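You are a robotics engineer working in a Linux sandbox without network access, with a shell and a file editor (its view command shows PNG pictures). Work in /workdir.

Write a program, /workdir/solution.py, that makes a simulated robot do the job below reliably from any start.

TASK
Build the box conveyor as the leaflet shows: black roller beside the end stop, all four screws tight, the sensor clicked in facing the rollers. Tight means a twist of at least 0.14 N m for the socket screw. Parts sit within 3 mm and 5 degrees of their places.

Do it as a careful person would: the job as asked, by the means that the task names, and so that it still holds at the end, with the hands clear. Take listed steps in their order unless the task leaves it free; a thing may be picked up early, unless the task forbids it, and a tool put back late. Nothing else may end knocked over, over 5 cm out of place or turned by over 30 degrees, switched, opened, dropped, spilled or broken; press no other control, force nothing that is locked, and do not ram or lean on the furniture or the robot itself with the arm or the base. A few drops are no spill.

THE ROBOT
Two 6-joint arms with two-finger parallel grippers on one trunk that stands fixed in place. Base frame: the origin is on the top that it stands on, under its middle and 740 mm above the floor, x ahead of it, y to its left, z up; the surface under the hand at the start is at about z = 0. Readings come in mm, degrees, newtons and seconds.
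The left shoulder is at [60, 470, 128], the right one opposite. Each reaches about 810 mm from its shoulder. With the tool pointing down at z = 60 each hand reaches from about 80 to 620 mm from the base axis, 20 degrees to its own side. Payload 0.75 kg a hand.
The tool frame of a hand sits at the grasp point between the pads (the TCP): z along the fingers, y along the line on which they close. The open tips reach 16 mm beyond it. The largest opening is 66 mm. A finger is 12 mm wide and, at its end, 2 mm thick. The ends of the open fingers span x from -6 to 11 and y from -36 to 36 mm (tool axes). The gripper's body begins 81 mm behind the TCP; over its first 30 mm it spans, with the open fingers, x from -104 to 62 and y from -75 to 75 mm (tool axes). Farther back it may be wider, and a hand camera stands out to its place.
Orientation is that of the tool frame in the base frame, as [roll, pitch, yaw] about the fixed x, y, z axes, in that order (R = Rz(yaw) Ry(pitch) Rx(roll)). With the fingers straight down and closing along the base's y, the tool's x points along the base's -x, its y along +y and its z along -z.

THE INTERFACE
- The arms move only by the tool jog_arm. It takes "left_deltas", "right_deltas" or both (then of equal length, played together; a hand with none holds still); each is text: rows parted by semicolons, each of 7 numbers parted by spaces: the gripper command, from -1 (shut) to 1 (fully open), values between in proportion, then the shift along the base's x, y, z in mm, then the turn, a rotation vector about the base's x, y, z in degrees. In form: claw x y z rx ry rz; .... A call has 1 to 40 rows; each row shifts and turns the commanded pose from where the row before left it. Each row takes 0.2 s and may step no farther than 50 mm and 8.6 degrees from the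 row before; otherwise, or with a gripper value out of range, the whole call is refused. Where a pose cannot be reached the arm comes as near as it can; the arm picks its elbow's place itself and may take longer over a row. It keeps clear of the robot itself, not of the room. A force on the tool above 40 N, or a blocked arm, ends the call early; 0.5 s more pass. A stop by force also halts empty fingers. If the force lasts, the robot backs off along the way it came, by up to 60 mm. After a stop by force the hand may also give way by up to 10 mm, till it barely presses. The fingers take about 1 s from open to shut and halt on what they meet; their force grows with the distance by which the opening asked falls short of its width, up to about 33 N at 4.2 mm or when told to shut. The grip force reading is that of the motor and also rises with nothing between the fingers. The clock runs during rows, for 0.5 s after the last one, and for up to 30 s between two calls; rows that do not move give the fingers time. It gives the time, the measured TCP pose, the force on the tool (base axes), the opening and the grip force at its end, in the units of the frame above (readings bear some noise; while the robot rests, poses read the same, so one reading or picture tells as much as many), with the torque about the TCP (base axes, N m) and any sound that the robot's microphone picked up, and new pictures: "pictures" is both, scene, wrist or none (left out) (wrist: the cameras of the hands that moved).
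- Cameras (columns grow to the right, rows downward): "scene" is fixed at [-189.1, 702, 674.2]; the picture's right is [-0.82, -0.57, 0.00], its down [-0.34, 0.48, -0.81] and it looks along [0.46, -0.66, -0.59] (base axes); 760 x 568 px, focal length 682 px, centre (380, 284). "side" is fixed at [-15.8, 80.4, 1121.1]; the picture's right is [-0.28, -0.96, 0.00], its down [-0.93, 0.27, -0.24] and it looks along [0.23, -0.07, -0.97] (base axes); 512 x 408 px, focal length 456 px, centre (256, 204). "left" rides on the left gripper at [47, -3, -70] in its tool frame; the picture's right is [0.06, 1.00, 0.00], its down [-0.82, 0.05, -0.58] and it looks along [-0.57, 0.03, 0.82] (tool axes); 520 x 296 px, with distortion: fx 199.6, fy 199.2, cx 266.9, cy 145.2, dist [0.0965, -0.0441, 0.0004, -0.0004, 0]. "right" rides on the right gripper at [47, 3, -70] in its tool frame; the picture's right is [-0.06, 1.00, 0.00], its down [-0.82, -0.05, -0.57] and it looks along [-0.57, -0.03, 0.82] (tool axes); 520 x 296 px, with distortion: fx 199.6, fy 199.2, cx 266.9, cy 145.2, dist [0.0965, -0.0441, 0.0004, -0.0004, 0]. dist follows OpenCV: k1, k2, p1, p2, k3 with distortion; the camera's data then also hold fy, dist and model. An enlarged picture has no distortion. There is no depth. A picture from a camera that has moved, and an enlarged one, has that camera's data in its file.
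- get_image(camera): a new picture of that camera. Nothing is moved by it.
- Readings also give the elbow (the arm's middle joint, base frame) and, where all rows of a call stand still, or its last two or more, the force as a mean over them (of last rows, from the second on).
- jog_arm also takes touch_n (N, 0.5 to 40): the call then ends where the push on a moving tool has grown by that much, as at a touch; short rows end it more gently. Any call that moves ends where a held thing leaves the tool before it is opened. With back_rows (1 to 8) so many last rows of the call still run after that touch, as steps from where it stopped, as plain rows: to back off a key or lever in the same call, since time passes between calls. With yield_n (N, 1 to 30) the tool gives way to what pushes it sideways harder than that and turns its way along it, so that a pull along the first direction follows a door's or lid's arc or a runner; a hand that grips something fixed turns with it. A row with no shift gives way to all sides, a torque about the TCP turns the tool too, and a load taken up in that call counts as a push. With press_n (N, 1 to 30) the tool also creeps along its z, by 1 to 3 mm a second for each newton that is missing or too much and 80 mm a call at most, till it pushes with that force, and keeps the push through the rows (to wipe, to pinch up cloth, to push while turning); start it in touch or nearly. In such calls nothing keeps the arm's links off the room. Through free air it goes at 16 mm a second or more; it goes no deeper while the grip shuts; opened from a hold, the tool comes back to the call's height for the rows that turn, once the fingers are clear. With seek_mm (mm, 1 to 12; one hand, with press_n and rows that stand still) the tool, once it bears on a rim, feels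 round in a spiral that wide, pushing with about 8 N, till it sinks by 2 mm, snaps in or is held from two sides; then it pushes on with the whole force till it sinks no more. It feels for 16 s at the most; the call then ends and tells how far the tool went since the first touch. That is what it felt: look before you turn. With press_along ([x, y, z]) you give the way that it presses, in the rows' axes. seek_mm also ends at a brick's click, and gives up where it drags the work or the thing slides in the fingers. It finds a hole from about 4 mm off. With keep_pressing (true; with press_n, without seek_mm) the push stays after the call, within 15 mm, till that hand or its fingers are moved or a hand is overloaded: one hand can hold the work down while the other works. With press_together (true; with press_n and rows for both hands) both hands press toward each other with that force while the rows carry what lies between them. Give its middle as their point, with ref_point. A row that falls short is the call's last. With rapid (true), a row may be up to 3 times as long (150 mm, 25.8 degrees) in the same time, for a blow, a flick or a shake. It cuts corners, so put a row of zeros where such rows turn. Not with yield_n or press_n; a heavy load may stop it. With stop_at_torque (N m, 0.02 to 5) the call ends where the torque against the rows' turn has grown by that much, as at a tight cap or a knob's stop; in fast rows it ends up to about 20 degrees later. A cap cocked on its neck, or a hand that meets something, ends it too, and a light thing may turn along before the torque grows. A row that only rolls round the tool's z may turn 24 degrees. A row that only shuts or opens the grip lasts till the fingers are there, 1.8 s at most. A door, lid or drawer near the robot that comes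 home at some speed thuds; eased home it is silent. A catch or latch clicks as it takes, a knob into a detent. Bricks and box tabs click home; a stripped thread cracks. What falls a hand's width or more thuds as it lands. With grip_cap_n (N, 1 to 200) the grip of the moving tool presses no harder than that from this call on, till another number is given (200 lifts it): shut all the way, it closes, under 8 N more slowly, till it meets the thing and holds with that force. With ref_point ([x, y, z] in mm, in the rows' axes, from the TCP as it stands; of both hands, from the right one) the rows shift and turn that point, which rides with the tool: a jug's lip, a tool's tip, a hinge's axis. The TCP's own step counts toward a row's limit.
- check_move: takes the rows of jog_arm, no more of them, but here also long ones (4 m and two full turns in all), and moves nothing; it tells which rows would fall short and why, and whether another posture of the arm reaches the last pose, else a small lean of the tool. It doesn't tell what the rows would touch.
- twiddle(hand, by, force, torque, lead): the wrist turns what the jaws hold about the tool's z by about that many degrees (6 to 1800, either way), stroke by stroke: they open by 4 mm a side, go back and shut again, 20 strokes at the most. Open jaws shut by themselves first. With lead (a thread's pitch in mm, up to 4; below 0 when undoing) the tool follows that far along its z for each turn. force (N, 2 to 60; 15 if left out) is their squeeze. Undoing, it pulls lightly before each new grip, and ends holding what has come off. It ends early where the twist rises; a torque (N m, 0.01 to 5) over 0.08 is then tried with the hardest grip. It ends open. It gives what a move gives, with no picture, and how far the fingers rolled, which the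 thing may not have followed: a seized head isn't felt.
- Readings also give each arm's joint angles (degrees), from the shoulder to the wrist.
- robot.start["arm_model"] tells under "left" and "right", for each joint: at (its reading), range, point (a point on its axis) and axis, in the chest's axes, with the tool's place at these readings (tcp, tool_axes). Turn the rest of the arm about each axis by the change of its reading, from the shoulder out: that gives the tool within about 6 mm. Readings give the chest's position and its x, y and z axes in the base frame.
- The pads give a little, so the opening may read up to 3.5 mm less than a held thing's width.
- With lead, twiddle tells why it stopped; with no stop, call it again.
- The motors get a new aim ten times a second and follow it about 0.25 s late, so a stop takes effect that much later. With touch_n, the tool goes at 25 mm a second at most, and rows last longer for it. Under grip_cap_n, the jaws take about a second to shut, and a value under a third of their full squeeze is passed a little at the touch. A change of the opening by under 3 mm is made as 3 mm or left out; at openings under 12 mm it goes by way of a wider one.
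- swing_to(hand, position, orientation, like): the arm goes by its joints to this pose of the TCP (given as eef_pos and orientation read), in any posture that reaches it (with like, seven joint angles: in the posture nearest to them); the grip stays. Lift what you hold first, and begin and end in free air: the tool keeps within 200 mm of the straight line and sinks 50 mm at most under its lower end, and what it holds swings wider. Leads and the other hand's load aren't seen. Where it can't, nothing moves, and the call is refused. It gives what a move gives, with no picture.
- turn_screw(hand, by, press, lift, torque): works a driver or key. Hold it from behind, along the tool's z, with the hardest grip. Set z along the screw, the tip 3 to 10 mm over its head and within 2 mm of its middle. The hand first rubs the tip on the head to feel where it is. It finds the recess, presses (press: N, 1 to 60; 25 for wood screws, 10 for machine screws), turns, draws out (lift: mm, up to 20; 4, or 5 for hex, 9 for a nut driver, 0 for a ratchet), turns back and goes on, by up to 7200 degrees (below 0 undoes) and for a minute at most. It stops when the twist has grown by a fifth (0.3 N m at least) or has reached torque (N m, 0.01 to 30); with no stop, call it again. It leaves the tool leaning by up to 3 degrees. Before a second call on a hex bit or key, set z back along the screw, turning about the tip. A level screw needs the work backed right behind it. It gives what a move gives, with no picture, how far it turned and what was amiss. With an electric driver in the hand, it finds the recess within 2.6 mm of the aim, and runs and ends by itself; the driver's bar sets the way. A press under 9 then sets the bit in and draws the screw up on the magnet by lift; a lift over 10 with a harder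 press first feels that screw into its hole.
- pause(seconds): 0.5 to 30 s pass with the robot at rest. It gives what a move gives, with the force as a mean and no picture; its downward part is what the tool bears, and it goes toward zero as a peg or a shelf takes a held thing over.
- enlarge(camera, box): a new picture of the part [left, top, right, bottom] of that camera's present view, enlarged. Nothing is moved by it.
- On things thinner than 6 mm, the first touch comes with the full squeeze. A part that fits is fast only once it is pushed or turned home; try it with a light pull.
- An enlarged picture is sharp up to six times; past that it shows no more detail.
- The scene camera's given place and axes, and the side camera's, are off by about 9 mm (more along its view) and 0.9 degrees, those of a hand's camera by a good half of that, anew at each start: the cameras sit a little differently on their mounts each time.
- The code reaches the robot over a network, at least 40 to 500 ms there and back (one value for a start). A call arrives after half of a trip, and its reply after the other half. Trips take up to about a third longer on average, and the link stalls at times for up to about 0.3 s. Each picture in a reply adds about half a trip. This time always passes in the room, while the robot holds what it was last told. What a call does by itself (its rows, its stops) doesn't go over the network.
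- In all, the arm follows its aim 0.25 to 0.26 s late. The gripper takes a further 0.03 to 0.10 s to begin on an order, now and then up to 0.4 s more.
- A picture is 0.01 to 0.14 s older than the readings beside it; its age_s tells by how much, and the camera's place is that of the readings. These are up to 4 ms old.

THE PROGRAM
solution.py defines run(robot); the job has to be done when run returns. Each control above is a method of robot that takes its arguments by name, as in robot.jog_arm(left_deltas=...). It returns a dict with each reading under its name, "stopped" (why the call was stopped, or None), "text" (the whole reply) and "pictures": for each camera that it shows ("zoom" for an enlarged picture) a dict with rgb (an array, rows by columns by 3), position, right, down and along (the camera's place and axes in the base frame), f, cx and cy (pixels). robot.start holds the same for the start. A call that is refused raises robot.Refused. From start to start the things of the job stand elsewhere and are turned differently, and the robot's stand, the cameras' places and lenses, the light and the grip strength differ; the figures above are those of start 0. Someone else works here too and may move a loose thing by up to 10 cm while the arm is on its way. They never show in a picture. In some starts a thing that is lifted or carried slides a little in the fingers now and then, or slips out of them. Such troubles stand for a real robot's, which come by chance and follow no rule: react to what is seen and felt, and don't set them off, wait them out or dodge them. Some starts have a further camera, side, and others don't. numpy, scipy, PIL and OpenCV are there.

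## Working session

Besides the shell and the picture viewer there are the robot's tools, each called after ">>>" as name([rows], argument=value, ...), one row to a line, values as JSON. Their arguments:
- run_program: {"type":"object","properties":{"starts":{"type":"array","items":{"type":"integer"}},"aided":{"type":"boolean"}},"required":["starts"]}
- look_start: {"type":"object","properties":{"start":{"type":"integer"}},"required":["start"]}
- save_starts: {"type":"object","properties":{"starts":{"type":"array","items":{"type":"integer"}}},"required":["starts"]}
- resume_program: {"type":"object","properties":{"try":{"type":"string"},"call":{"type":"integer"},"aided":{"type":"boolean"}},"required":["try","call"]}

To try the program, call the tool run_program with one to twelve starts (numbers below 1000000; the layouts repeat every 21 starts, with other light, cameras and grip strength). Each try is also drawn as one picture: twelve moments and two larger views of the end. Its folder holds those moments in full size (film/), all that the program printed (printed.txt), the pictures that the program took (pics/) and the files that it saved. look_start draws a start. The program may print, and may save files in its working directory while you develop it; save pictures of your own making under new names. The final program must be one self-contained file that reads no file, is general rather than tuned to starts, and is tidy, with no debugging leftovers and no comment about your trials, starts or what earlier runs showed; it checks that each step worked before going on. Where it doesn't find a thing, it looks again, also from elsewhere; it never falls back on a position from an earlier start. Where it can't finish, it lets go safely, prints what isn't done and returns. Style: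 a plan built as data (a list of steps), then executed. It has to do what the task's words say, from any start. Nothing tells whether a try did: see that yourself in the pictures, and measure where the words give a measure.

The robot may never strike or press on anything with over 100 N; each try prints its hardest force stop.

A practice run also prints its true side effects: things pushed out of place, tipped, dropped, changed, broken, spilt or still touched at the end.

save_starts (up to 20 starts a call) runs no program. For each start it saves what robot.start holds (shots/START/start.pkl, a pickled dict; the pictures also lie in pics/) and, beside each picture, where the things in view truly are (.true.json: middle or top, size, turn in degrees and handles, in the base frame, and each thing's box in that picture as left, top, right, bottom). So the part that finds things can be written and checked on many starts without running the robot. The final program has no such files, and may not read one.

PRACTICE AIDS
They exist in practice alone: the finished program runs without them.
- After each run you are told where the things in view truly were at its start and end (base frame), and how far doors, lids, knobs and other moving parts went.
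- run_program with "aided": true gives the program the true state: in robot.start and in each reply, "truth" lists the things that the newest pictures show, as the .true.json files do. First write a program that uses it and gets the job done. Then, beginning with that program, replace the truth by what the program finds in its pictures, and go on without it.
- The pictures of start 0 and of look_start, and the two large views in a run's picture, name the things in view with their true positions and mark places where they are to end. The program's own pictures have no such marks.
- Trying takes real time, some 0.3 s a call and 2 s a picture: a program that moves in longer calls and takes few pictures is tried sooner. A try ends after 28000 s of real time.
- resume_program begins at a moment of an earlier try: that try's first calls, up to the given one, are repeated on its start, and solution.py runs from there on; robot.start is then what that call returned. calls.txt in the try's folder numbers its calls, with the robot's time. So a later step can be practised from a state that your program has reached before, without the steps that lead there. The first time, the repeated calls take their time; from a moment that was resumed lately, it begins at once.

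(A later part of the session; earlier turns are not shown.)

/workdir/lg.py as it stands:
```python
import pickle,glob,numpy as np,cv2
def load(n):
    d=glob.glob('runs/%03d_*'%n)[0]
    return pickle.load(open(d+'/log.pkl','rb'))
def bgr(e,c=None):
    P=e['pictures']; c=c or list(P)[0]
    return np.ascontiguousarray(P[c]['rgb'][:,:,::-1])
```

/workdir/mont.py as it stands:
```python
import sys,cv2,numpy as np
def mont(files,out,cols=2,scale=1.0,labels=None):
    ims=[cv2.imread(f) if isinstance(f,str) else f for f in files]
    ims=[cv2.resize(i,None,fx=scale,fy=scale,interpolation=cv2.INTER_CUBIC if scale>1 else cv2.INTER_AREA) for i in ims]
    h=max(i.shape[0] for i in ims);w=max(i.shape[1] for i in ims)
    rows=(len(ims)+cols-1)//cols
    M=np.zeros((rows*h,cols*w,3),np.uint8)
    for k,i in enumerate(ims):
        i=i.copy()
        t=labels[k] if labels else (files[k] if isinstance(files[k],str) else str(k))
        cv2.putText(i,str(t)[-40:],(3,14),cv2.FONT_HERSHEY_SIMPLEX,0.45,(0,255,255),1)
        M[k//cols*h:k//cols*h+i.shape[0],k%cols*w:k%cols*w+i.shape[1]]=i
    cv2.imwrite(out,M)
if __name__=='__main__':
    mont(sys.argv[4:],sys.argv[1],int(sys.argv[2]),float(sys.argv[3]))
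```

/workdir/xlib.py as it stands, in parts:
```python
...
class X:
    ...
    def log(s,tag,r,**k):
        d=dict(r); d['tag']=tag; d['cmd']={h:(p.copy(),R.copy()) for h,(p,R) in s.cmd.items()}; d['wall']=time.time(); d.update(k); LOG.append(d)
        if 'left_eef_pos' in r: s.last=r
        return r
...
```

```bash
cd /workdir; ls runs; python3 - <<'E'
from lg import *
from mont import mont
for n in (6,7,8):
    L=load(n); print(L[0]['wall'],L[-1]['wall']-L[0]['wall'],L[-1]['t'],len(L))
ims=[]
for n in (6,7):
    L=load(n); ims+=[bgr(e) for e in L if e['tag']=='czoom']
mont(ims,'v/a.png',4,0.95)
E
```

```text
002_start2
003_start7
004_start2
005_start2
006_start2
006_start23
006_start44
1798135157.7339497 282.9267725944519 304.9 247Traceback (most recent call last):
  File "<stdin>", line 4, in <module>
  File "/workdir/lg.py", line 3, in load
    d=glob.glob('runs/%03d_*'%n)[0]
      ~~~~~~~~~~~~~~~~~~~~~~~~~~^^^
IndexError: list index out of range
```

View /workdir/v/a.png

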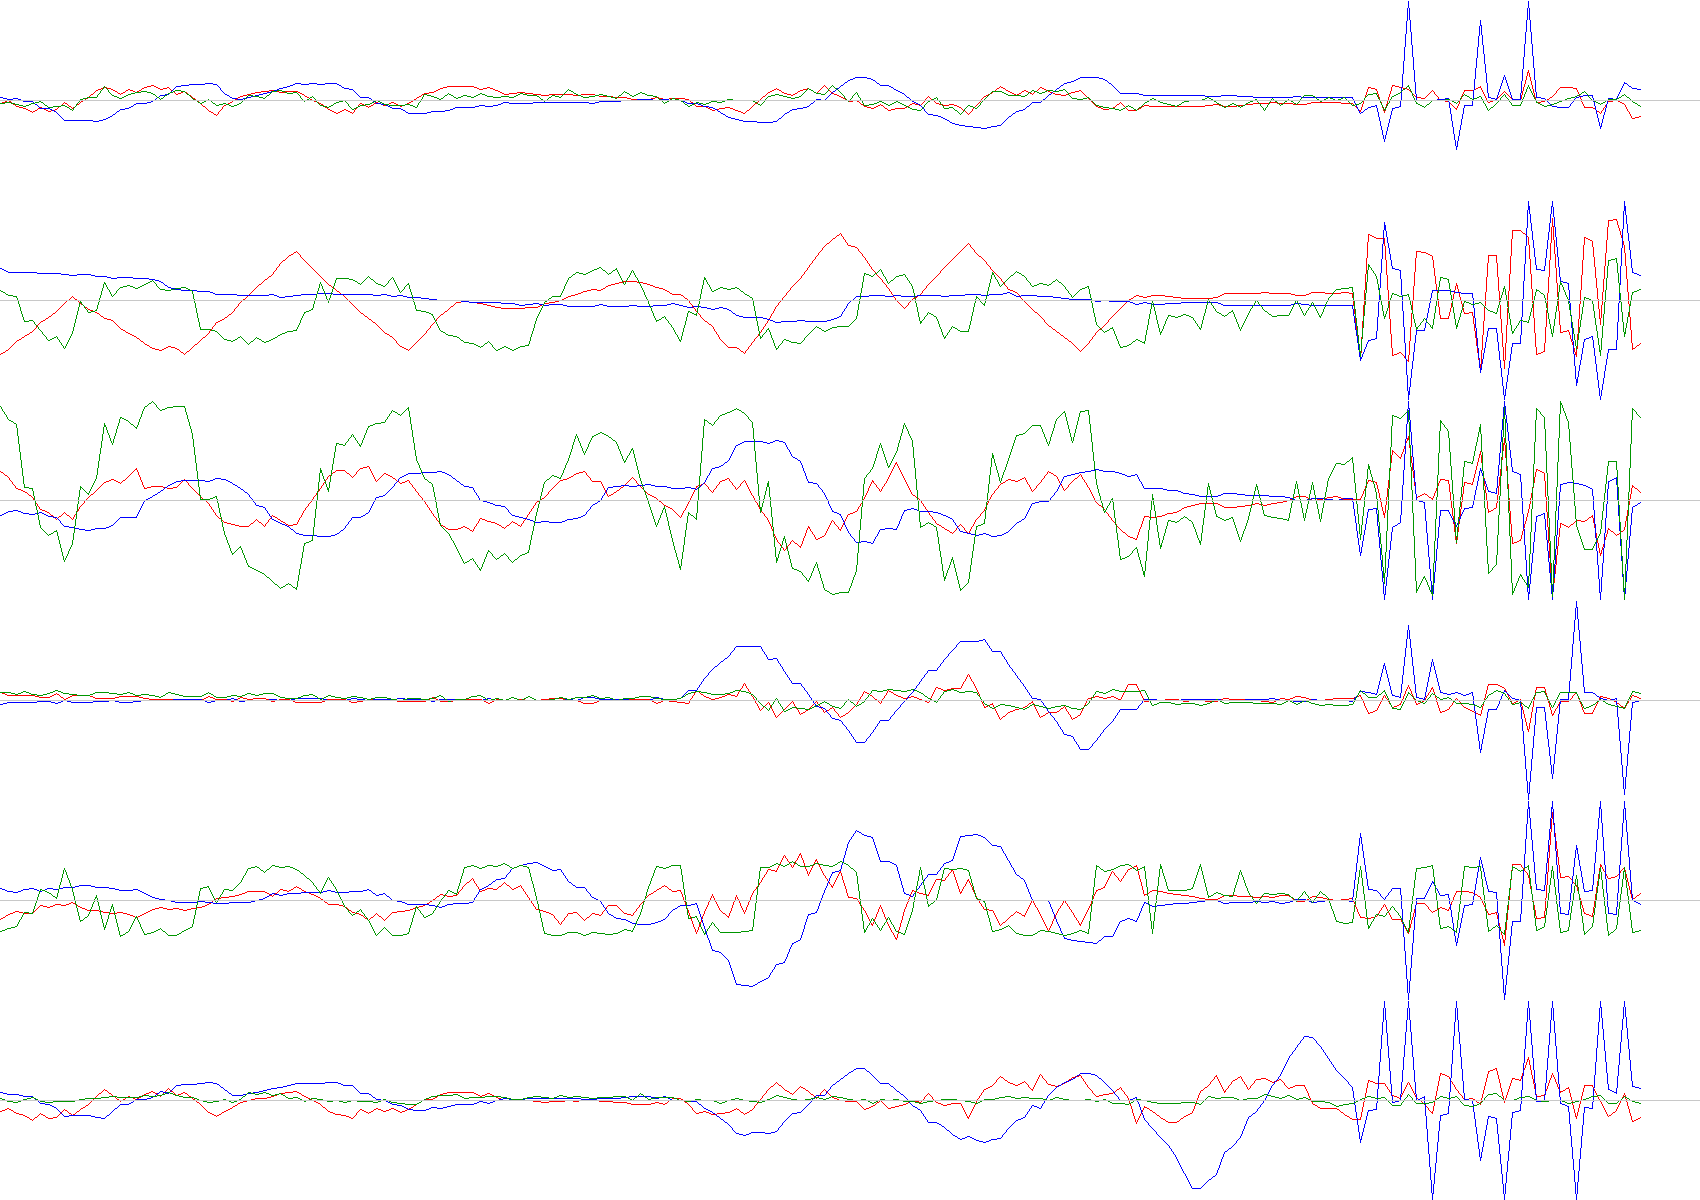

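```bash
cd /workdir; cat > lg.py <<'E'
import pickle,glob,numpy as np,cv2
def rdir(n,s=None): return sorted(glob.glob('runs/%03d_start%s'%(n,'*' if s is None else s)))[0]
def load(n,s=None):
    return pickle.load(open(rdir(n,s)+'/log.pkl','rb'))
def bgr(e,c=None):
    P=e['pictures']; c=c or list(P)[0]
    return np.ascontiguousarray(P[c]['rgb'][:,:,::-1])
E
python3 - <<'E'
from lg import *
from mont import mont
for n in (2,23,44):
    L=load(6,n); print(L[0]['wall'],L[-1]['wall']-L[0]['wall'],L[-1]['t'],len(L), {k:v for k,v in L[0]['pictures']['right'].items() if k in('f','fy','cx','cy','dist')},L[0]['pictures']['scene']['position'],list(L[0]['pictures']))
ims=[]
for n in (23,44):
    L=load(6,n); ims+=[bgr(e) for e in L if e['tag']=='czoom']
mont(ims,'v/a.png',4,0.95)
E
df -h /workdir | tail -1; du -sh runs
```

```text
1798135157.7339497 282.9267725944519 304.9 247 {'f': 199.6, 'cx': 266.9, 'cy': 145.2, 'fy': 199.2, 'dist': array([ 0.0965, -0.0441,  0.0004, -0.0004,  0.    ])} [-324.7  587.6 1190. ] ['scene', 'right', 'left', 'side']
1798135157.799065 340.0121521949768 381.6 247 {'f': 199.6, 'cx': 266.9, 'cy': 145.2, 'fy': 199.2, 'dist': array([ 0.0965, -0.0441,  0.0004, -0.0004,  0.    ])} [-77.7 411.5 978.2] ['scene', 'right', 'left', 'side']
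1798135153.2071426 287.4042875766754 305.3 247 {'f': 199.6, 'cx': 266.9, 'cy': 145.2, 'fy': 199.2, 'dist': array([ 0.0965, -0.0441,  0.0004, -0.0004,  0.    ])} [568.  733.9 688.4] ['scene', 'right', 'left', 'side']
/dev/vda        252G  1.8G   80G   3% /
320M	runs
```

View /workdir/v/a.png

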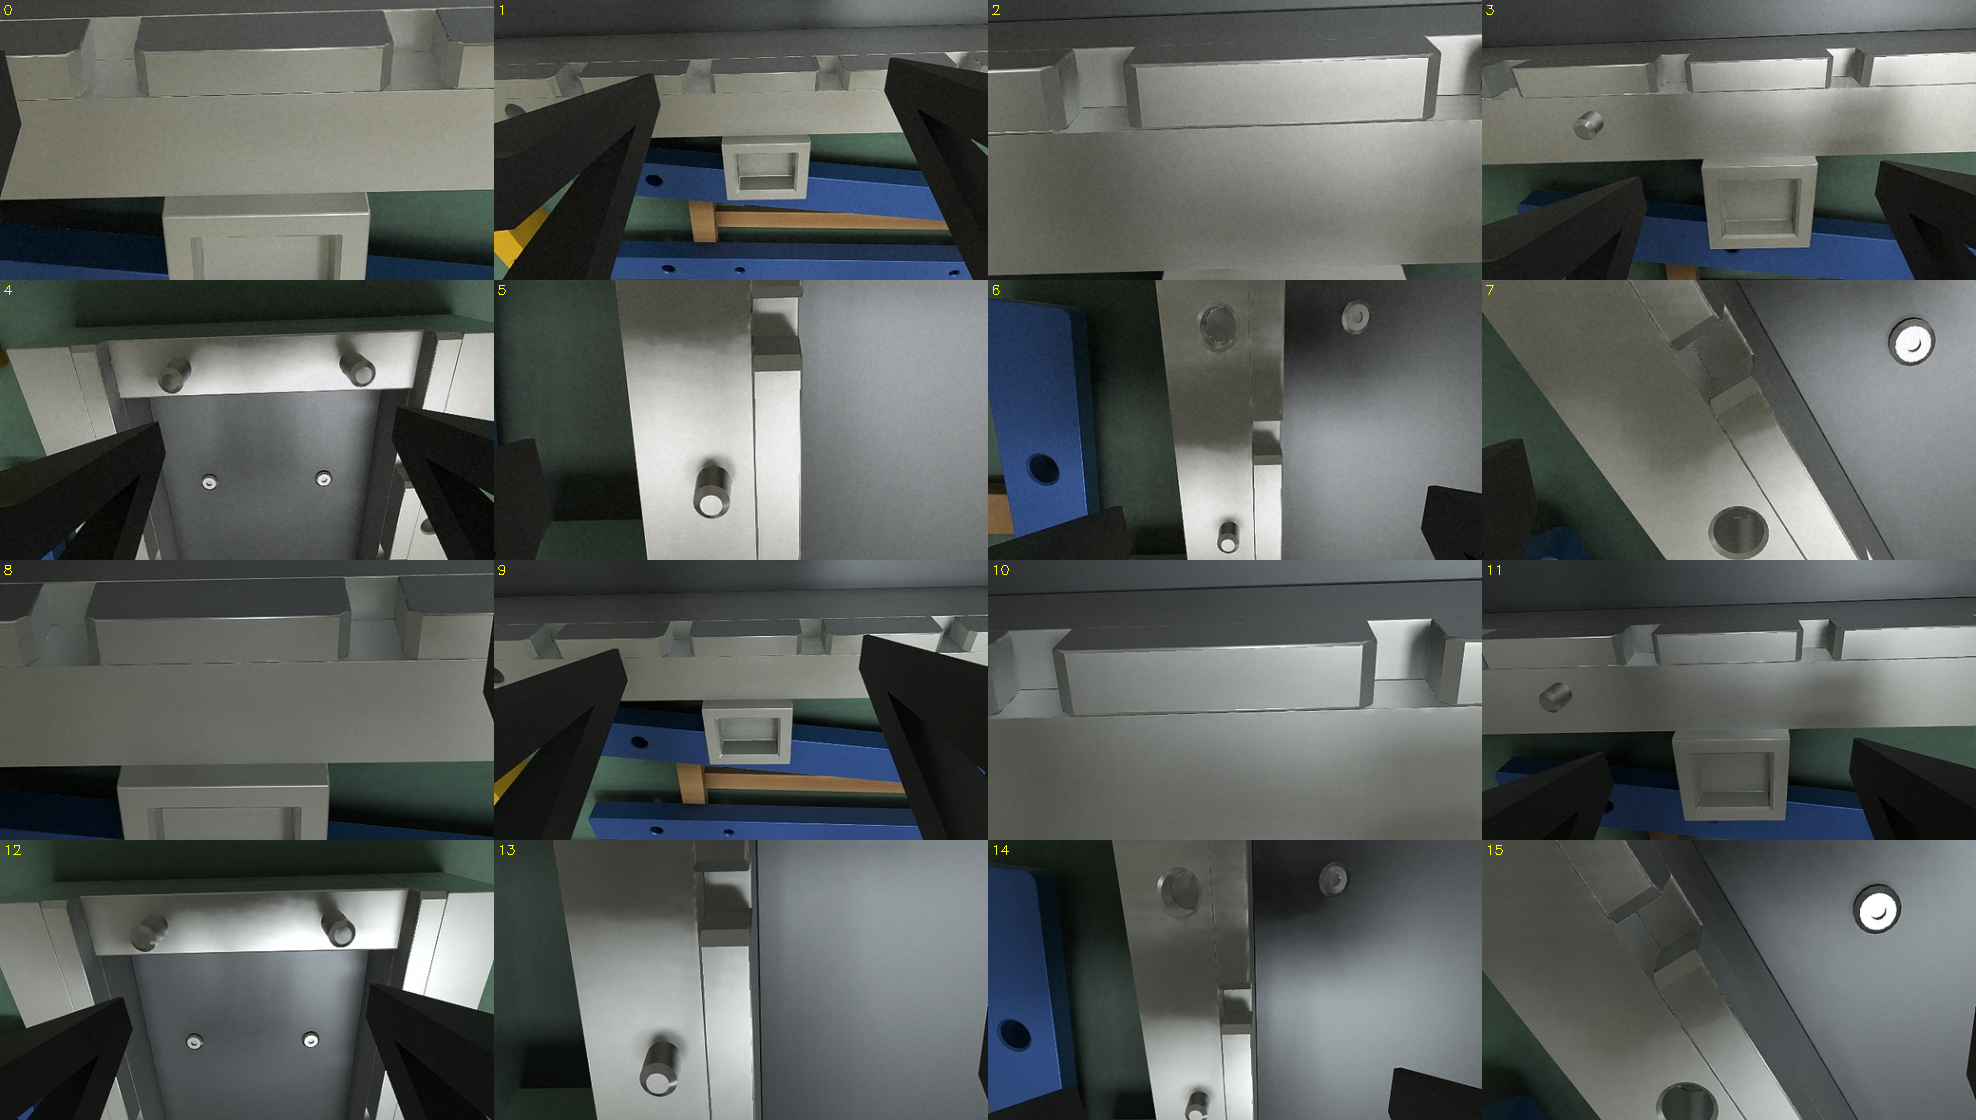

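```bash
mkdir -p /workdir/src; cd /workdir; cat > src/a_geom.py <<'E'
# ---------------------------------------------------------------- poses


def rot(vector):
    """Rotation matrix of a rotation vector in degrees."""
    return cv2.Rodrigues(np.radians(np.asarray(vector, float)))[0]


def rotvec(matrix):
    return Rotation.from_matrix(matrix).as_rotvec(degrees=True)


def pose(place=(0, 0, 0), axes=None):
    T = np.eye(4)
    T[:3, 3] = place
    if axes is not None:
        T[:3, :3] = axes
    return T


def shift(x=0.0, y=0.0, z=0.0):
    return pose((x, y, z))


def turn(x=0.0, y=0.0, z=0.0):
    return pose(axes=rot((x, y, z)))


def inv(T):
    return pose(-T[:3, :3].T @ T[:3, 3], T[:3, :3].T)


def apply(T, points):
    return np.asarray(points, float) @ T[:3, :3].T + T[:3, 3]


def unit(v):
    return np.asarray(v, float) / (np.linalg.norm(v, axis=-1, keepdims=True) + 1e-12)


def twist(d):
    """The pose of a small step: three shifts in mm, three turns in degrees."""
    return pose(d[:3], rot(d[3:]))


def untwist(T):
    return np.r_[T[:3, 3], rotvec(T[:3, :3])]


def gap_to(T, goal):
    """Shift and turn, in base axes, that take pose T to the goal."""
    return np.r_[goal[:3, 3] - T[:3, 3], rotvec(goal[:3, :3] @ T[:3, :3].T)]


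def moved(T, d):
    return pose(T[:3, 3] + d[:3], rot(d[3:]) @ T[:3, :3])


def raised(T, dz):
    return shift(z=dz) @ T


def adjoint(T):
    """Carries a step given in T's own axes over to the axes that T is given in."""
    A = np.zeros((6, 6))
    A[:3, :3] = A[3:, 3:] = T[:3, :3]
    A[:3, 3:] = np.cross(T[:3, 3], T[:3, :3].T).T * RAD
    return A


def heading(v):
    return float(np.degrees(np.arctan2(v[1], v[0])))


def wrap(angle, period=360.0):
    return (angle + period / 2) % period - period / 2


def spread(*sigmas):
    return np.diag(np.square(np.asarray(sigmas, float)))
E
cat > src/b_shape.py <<'E'
# ---------------------------------------------------------------- shapes


class Shape:
    """Convex solids, and the edges that they may show in a picture."""

    def __init__(self):
        self.solids = []
        self.rows = []

    def edge(self, a, b, normal_1, normal_2, crease=True, weight=1.0):
        self.rows.append(np.r_[a, b, normal_1, normal_2, float(crease), weight])

    def ring(self, centre, radius, normal=(0, 0, 1), weight=1.0, sides=16):
        """The rim of a hole in a face."""
        n = unit(normal)
        a = unit(np.cross(n, (0.6, 0.8, 0.0) if abs(n[2]) > 0.5 else (0, 0, 1)))
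        angles = np.arange(sides + 1) * 2 * np.pi / sides
        rim = centre + radius * 1.013 * (np.outer(np.cos(angles), a) + np.outer(np.sin(angles), np.cross(n, a)))
        for p, q in zip(rim, rim[1:]):
            self.edge(p, q, n, n, weight=weight)
        return self

    def prism(self, outline, low, high, T=np.eye(4), weight=1.0, creases=True):
        """A convex outline (anticlockwise) drawn out along z."""
        outline = np.asarray(outline, float)
        along = unit(np.roll(outline, -1, 0) - outline)
        normals = np.c_[along[:, 1], -along[:, 0], np.zeros(len(outline))] @ T[:3, :3].T
        up = T[:3, 2]
        foot, top = (apply(T, np.c_[outline, np.full(len(outline), z)]) for z in (low, high))
        planes = np.vstack([np.c_[normals, -(normals * foot).sum(1)], np.r_[up, -up @ top[0]], np.r_[-up, up @ foot[0]]])
        self.solids.append((planes, np.vstack([foot, top])))
        for i in range(len(outline) if weight else 0):
            j = (i + 1) % len(outline)
            self.edge(foot[i], top[i], normals[i - 1], normals[i], creases and normals[i - 1] @ normals[i] < 0.5, weight)
            self.edge(top[i], top[j], up, normals[i], creases, weight)
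            self.edge(foot[i], foot[j], -up, normals[i], creases, weight)
        return self

    def box(self, xs, ys, zs, corner=0.0, **how):
        (x0, x1), (y0, y1), c = sorted(xs), sorted(ys), corner
        outline = [(x0, y0), (x1, y0), (x1, y1), (x0, y1)]
        if c:
            centres = [(x0 + c, y0 + c), (x1 - c, y0 + c), (x1 - c, y1 - c), (x0 + c, y1 - c)]
            outline = [(x + c * np.cos(a), y + c * np.sin(a)) for k, (x, y) in enumerate(centres)
                       for a in np.radians(180 + 90 * k + np.array([0, 30, 60, 90]))]
        return self.prism(outline, *zs, **how)

    def cylinder(self, radius, low, high, sides=24, **how):
        angles = np.arange(sides) * 2 * np.pi / sides
        radius = radius * 2 / (1 + np.cos(np.pi / sides))
        return self.prism(radius * np.c_[np.cos(angles), np.sin(angles)], low, high, **how)

    def placed(self, T):
        """The solids (planes and corners) at a pose."""
        back = inv(T)
        return [(planes @ back, apply(T, corners)) for planes, corners in self.solids]

    def outline(self, view, T, spacing):
        """Points on the edges that face the camera: places, directions, weights, outward normals."""
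        rows = np.array(self.rows)
        eye = apply(inv(T), view.T[:3, 3])
        sight = unit(eye - (rows[:, 0:3] + rows[:, 3:6]) / 2)
        first, second = (sight * rows[:, 6:9]).sum(1) > 0, (sight * rows[:, 9:12]).sum(1) > 0
        keep = (first != second) | (first & second & (rows[:, 12] > 0))
        rows, rim = rows[keep], (first != second)[keep]
        a, b = rows[:, 0:3], rows[:, 3:6]
        length = np.linalg.norm(b - a, axis=1)
        along = unit(b - a)
        nearest = a + along * np.clip(((eye - a) * along).sum(1), 0, length)[:, None]
        pixels = length * view.f / np.maximum(np.linalg.norm(nearest - eye, axis=1), 30)
        counts = np.clip(np.ceil(pixels / spacing), 1, 200).astype(int)
        index = np.repeat(np.arange(len(rows)), counts)
        part = (np.arange(len(index)) - np.repeat(np.cumsum(counts) - counts, counts) + 0.5) / counts[index]
        points = a[index] + (b - a)[index] * part[:, None]
        steps = ((b - a) / counts[:, None])[index]
        outward = (rows[:, 6:9] + rows[:, 9:12]) * rim[:, None]
        return points, steps, rows[index, 13], outward[index]


def hidden(eye, points, solids, slack=1.0):
    """Which of the points lie behind one of the solids, seen from the eye."""
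    rays = points - eye
    length = np.linalg.norm(rays, axis=1)
    result = np.zeros(len(points), bool)
    for planes, corners in solids:
        middle = corners.mean(0)
        radius = np.linalg.norm(corners - middle, axis=1).max()
        towards = middle - eye
        reach = rays @ towards / length
        near = np.flatnonzero(~result & (towards @ towards - reach ** 2 < radius ** 2) & (reach - radius < length))
        if not len(near):
            continue
        start = planes[:, :3] @ eye + planes[:, 3] + 0.12
        rate = rays[near] @ planes[:, :3].T
        cross = -start / np.where(np.abs(rate) < 1e-9, 1e-9, rate)
        enter = np.where(rate < 0, cross, 0.0).max(1)
        leave = np.where(rate >= 0, cross, 1.0).min(1)
        result[near] = (enter < leave) & (enter < 1 - slack / length[near])
    return result
E
cat > src/c_view.py <<'E'
# ---------------------------------------------------------------- pictures


class View:
    """A picture without distortion, and the pose of its camera."""

    def __init__(self, picture, T=None):
        self.rgb = np.ascontiguousarray(picture["rgb"])
        self.f = float(picture["f"])
        self.centre = np.array([picture["cx"], picture["cy"]], float) - 0.5
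        self.size = np.array(self.rgb.shape[1::-1])
        axes = np.c_[picture["right"], picture["down"], picture["along"]]
        self.T = pose(picture["position"], Rotation.from_matrix(axes).as_matrix()) if T is None else T
        self.blind = np.zeros(self.rgb.shape[:2], bool)
        self.layers = {}

    def project(self, points):
        p = apply(inv(self.T), points)
        return self.centre + self.f * p[..., :2] / np.maximum(p[..., 2:], 1.0)

    def rays(self, pixels):
        flat = (np.asarray(pixels, float) - self.centre) / self.f
        return np.concatenate([flat, np.ones(flat.shape[:-1] + (1,))], -1) @ self.T[:3, :3].T

    def on_level(self, pixels, z):
        rays = self.rays(pixels)
        return self.T[:3, 3] + rays * ((z - self.T[2, 3]) / np.minimum(rays[..., 2:], -1e-3))

    def shows(self, pixels, margin=0):
        inside = ((pixels >= margin) & (pixels <= self.size - 1 - margin)).all(-1)
        column, row = np.moveaxis(np.clip(np.round(pixels), 0, self.size - 1).astype(int), -1, 0)
        return inside & ~self.blind[row, column]

    def layer(self, name):
        if name not in self.layers:
            self.layers[name] = LAYERS[name](self).astype(np.float32)
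        return self.layers[name]

    def sample(self, name, pixels):
        p = pixels.astype(np.float32)
        return cv2.remap(self.layer(name), p[..., 0], p[..., 1], cv2.INTER_LINEAR, borderMode=cv2.BORDER_REPLICATE)


def plain_layer(view):
    """Brightness and two colour differences, scaled so that a clear edge is a step of about one."""
    r, g, b = np.moveaxis(np.sqrt(cv2.GaussianBlur(view.rgb.astype(np.float32), (0, 0), 0.6) + 8), -1, 0)
    return np.dstack([(r + g + b) / 3, 1.2 * (r - g), 0.9 * (b - (r + g) / 2)]) / 1.5


LAYERS = {"plain": plain_layer}


class Marks:
    """The steps in a picture that lie across the edges of a shape, near where these are expected."""

    def __init__(self, view, shape, T, reach, blockers, layer, spacing=4.0):
        self.view = view
        points, steps, weights, outward = shape.outline(view, T, spacing)
        world = apply(T, points)
        pixels = view.project(world)
        keep = view.shows(pixels, 3) & (apply(inv(view.T), world)[:, 2] > 15)
        keep[keep] = ~hidden(view.T[:3, 3], world[keep], shape.placed(T) + list(blockers))
        self.points, world, pixels = points[keep], world[keep], pixels[keep]
        along = view.project(world + steps[keep] @ T[:3, :3].T) - pixels
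        self.weights = weights[keep] * np.minimum(np.linalg.norm(along, axis=1) / spacing, 1.0)
        along = unit(along)
        self.normals = np.c_[along[:, 1], -along[:, 0]]
        side = ((view.project(world + 0.1 * outward[keep] @ T[:3, :3].T) - pixels) * self.normals).sum(1)
        self.normals[side < 0] *= -1
        self.pixels = pixels
        self.offsets = self.strengths = np.zeros((len(pixels), 1))
        if len(pixels):
            self.search(along, reach, layer, np.abs(side) > 1e-9)

    def search(self, along, reach, layer, rim):
        steps = np.arange(-reach - 2, reach + 3)
        line = self.pixels[:, None] + steps[:, None] * self.normals[:, None]
        values = sum(self.view.sample(layer, line + k * along[:, None]) for k in (-1.3, 0, 1.3)) / 3
        slope = values[:, :-2] - values[:, 2:]
        if slope.ndim == 3:
            slope = np.linalg.norm(slope, axis=2)
        else:
            slope = np.where(rim[:, None], np.maximum(slope, 0), np.abs(slope))
        left, middle, right = slope[:, :-2], slope[:, 1:-1], slope[:, 2:]
        peak = (middle > left) & (middle >= right) & self.view.shows(line[:, 2:-2], 1)
        offsets = steps[2:-2] + 0.5 * (left - right) / np.minimum(left - 2 * middle + right, -1e-6) * peak
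        strengths = peak * middle ** 2 / (middle ** 2 + 0.4 ** 2)
        best = np.argsort(-strengths, axis=1)[:, :5]
        self.offsets, self.strengths = np.take_along_axis(offsets, best, 1), np.take_along_axis(strengths, best, 1)

    def misses(self, T):
        """How far each step lies from its edge, and how a step of the pose moves that edge."""
        C = inv(self.view.T) @ T
        p = apply(C, self.points)
        z = np.maximum(p[:, 2:], 1.0)
        pixels = self.view.centre + self.view.f * p[:, :2] / z
        pull = (np.c_[self.normals, -(self.normals * p[:, :2]).sum(1) / z[:, 0]] * self.view.f / z) @ C[:3, :3]
        now = ((pixels - self.pixels) * self.normals).sum(1)
        return self.offsets - now[:, None], np.c_[pull, np.cross(self.points, pull) * RAD]


class Fit:
    """The pose of a shape that agrees best with the edges in some pictures and with a guess."""

    def __init__(self, shape, views, guess, cover, blockers=(), layer="plain", widths=(6, 3, 1.5, 0.9)):
        self.T, self.support, self.count = guess, 0.0, 0.0
        prior = np.linalg.inv(cover)
        self.information = np.zeros((6, 6))
        for width in widths:
            marks = [Marks(v, shape, self.T, int(3 * width + 2), blockers, layer) for v in views]
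            self.marks = [m for m in marks if len(m.points)]
            for _ in range(6):
                self.information, pull, self.support, self.count = self.equations(width)
                step = np.linalg.solve(self.information + prior, pull - prior @ untwist(inv(guess) @ self.T))
                self.T = self.T @ twist(step)
                if np.abs(step).max() < 0.01:
                    break
        self.cover = np.linalg.inv(self.information + prior)
        self.share = self.support / max(self.count, 1e-6)

    def equations(self, width):
        information, pull, support, count = np.zeros((6, 6)), np.zeros(6), 0.0, 0.0
        for marks in self.marks:
            miss, J = marks.misses(self.T)
            belief = marks.strengths * np.exp(-0.5 * (miss / width) ** 2)
            total = belief.sum(1)
            weight = marks.weights * total / (total + 0.12)
            mean = (belief * miss).sum(1) / (total + 1e-9)
            trust = weight / (0.8 + 0.6 * width ** 2)
            information += J.T @ (J * trust[:, None])
            pull += J.T @ (trust * mean)
            support += weight.sum()
            count += marks.weights.sum()
        return information, pull, support, count
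E
cat > head.py <<'E'
import cv2
import numpy as np
from scipy.spatial.transform import Rotation

RAD = np.pi / 180
E
cat > dev.py <<'E'
import glob,pickle,numpy as np,cv2,time
np.set_printoptions(precision=2,suppress=True,linewidth=200)
exec(open('/workdir/head.py').read())
for _f in sorted(glob.glob('/workdir/src/*.py')): exec(compile(open(_f).read(),_f,'exec'))
from lg import *
from mont import mont
def undist(p):
    if 'dist' not in p: return p
    K=np.array([[p['f'],0,p['cx']-.5],[0,p['fy'],p['cy']-.5],[0,0,1]]); s=1.25
    K2=np.array([[p['f']*s,0,p['cx']*s-.5],[0,p['f']*s,p['cy']*s-.5],[0,0,1]])
    m=cv2.initUndistortRectifyMap(K,np.array(p['dist']),None,K2,(650,370),cv2.CV_32FC1)
    q=dict(p); q['rgb']=cv2.remap(p['rgb'],m[0],m[1],cv2.INTER_CUBIC,borderMode=cv2.BORDER_REPLICATE); q.update(f=p['f']*s,cx=p['cx']*s,cy=p['cy']*s); del q['dist']
    q['blind']=(m[0]<1)|(m[0]>518)|(m[1]<1)|(m[1]>294)
    return q
def draw(view,items,scale=1.5,blockers=(),img=None):
    im=cv2.resize(view.rgb[:,:,::-1] if img is None else img,None,fx=scale,fy=scale,interpolation=cv2.INTER_CUBIC).copy()
    for k,(shape,T) in enumerate(items):
        m=Marks(view,shape,T,2,blockers,'plain',3.0)
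        for p in m.pixels: 
            x,y=np.round((p+.5)*scale-.5).astype(int); im[max(y,0):y+1,max(x,0):x+1]=[(0,0,255),(0,255,255),(255,0,255),(0,255,0),(255,255,0)][k%5]
            if scale>=1.5: im[max(y,0):y+2,max(x,0):x+2]=im[y,x]
    return im
E
cat > fr0.py <<'E'
from dev import *
P0=dict(H=54,VO=80,VI=53,VB=62,U0=-176,U1=200,NW=4.5,NC=6.2,ND=10,CH=2,EH=42,E0=180,SU=25,SV=97.5,SO=17.5,SI=13.5,SH=60,HV=68,HR=4.3,FZ=6,PR=3,PH=10,ER=4,EP=18,EU=190,BU=125,BV=30,BR=4.5,BZ=8)
def frame_shape(P):
    g=type('g',(),P); s=Shape(); X,Y,Z=np.eye(3)
    for k in(1,-1):
        s.box((g.U0,g.U1),(k*g.VI,k*g.VO),(0,g.H-g.ND),weight=0); s.box((g.U0,g.U1),(k*g.VB,k*g.VO),(0,g.H),weight=0)
        s.edge((g.U0,k*g.VO,g.H),(g.U1,k*g.VO,g.H),Z,k*Y)
        s.edge((g.U0,k*g.VO,0),(g.U1,k*g.VO,0),-Z,k*Y,weight=.3)
        s.edge((g.U0,k*g.VI,g.FZ),(g.E0,k*g.VI,g.FZ),Z,-k*Y,weight=.3)
        for u,n in((g.U0,-X),(g.U1,X)):
            s.edge((u,k*g.VO,g.H),(u,k*g.VI,g.H),Z,n); s.edge((u,k*g.VO,0),(u,k*g.VO,g.H),n,k*Y,weight=.5)
        s.edge((g.U0,k*g.VI,g.FZ),(g.U0,k*g.VI,g.H),-X,-k*Y,weight=.5)
        us=np.arange(-150,151,50.)
        for a,b,ca,cb in zip(np.r_[g.U0,us],np.r_[us,g.U1],[0]+[1]*7,[1]*7+[0]):
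            s.box((a+ca*g.NC,b-cb*g.NC),(k*g.VI,k*g.VB),(0,g.H),weight=0); s.box((a+ca*g.NW,b-cb*g.NW),(k*g.VI,k*g.VB),(0,g.H-g.CH),weight=0)
            s.edge((a+ca*g.NC,k*g.VI,g.H),(b-cb*g.NC,k*g.VI,g.H),Z,-k*Y)
        for u in us:
            for m in(1,-1):
                n=unit((-m,0,1))
                s.edge((u+m*g.NC,k*g.VI,g.H),(u+m*g.NC,k*g.VB,g.H),Z,n)
                s.edge((u+m*g.NW,k*g.VI,g.H-g.CH),(u+m*g.NW,k*g.VB,g.H-g.CH),n,-m*X)
                s.edge((u+m*g.NW,k*g.VI,g.H-g.CH),(u+m*g.NW,k*g.VI,g.H-g.ND),-k*Y,-m*X)
            s.edge((u-g.NW,k*g.VI,g.H-g.ND),(u+g.NW,k*g.VI,g.H-g.ND),Z,-k*Y)
            s.edge((u-g.NC,k*g.VB,g.H),(u+g.NC,k*g.VB,g.H),Z,-k*Y)
        for m in(1,-1):
            s.ring((m*125,k*g.HV,g.H),g.HR)
            s.ring((m*g.BU,k*g.BV,g.BZ),g.BR,weight=.5)
            s.cylinder(g.PR,g.H,g.H+g.PH,12,T=shift(m*75,k*g.HV),creases=False)
        s.cylinder(g.ER,g.EH,g.EH+g.EP,12,T=shift(g.EU,k*30),creases=False)
    s.box((g.E0,g.U1),(-g.VI,g.VI),(0,g.EH),weight=0)
    s.edge((g.E0,-g.VI,g.EH),(g.E0,g.VI,g.EH),Z,-X);s.edge((g.U1,-g.VI,g.EH),(g.U1,g.VI,g.EH),Z,X)
    s.edge((g.U0,-g.VI,g.FZ),(g.U0,g.VI,g.FZ),Z,-X,weight=.5)
    s.box((g.SU-g.SO,g.SU+g.SO),(g.SV-g.SO,g.SV+g.SO),(0,g.SH))
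    c=[(g.SU+a*g.SI,g.SV+b*g.SI,g.SH) for a,b in((1,1),(-1,1),(-1,-1),(1,-1),(1,1))]
    for a,b in zip(c,c[1:]): s.edge(a,b,Z,Z,weight=.5)
    return s
if __name__=='__main__':
    L=load(4); Z=[View(e['pictures']['zoom']) for e in L if e['tag']=='zoom'][11:15]
    S=frame_shape(P0); T=shift(284,-68,0)@turn(z=-89.2)
    t=time.time()
    f=Fit(S,Z[:1],T,spread(10,10,5,1,1,2)); print(untwist(f.T),f.share,time.time()-t)
    f=Fit(S,Z,f.T,spread(10,10,5,1,1,2)); print(untwist(f.T),f.share)
    mont([draw(v,[(S,f.T)],1.25) for v in Z],'v/a.png',2)
E
python3 fr0.py
```

```text
[278.14 -61.53  11.62   0.54  -0.11 -89.03] 0.7002646303439564 0.06696033477783203
[277.38 -60.68  12.9    0.38  -0.2  -89.11] 0.6022421361210389
```

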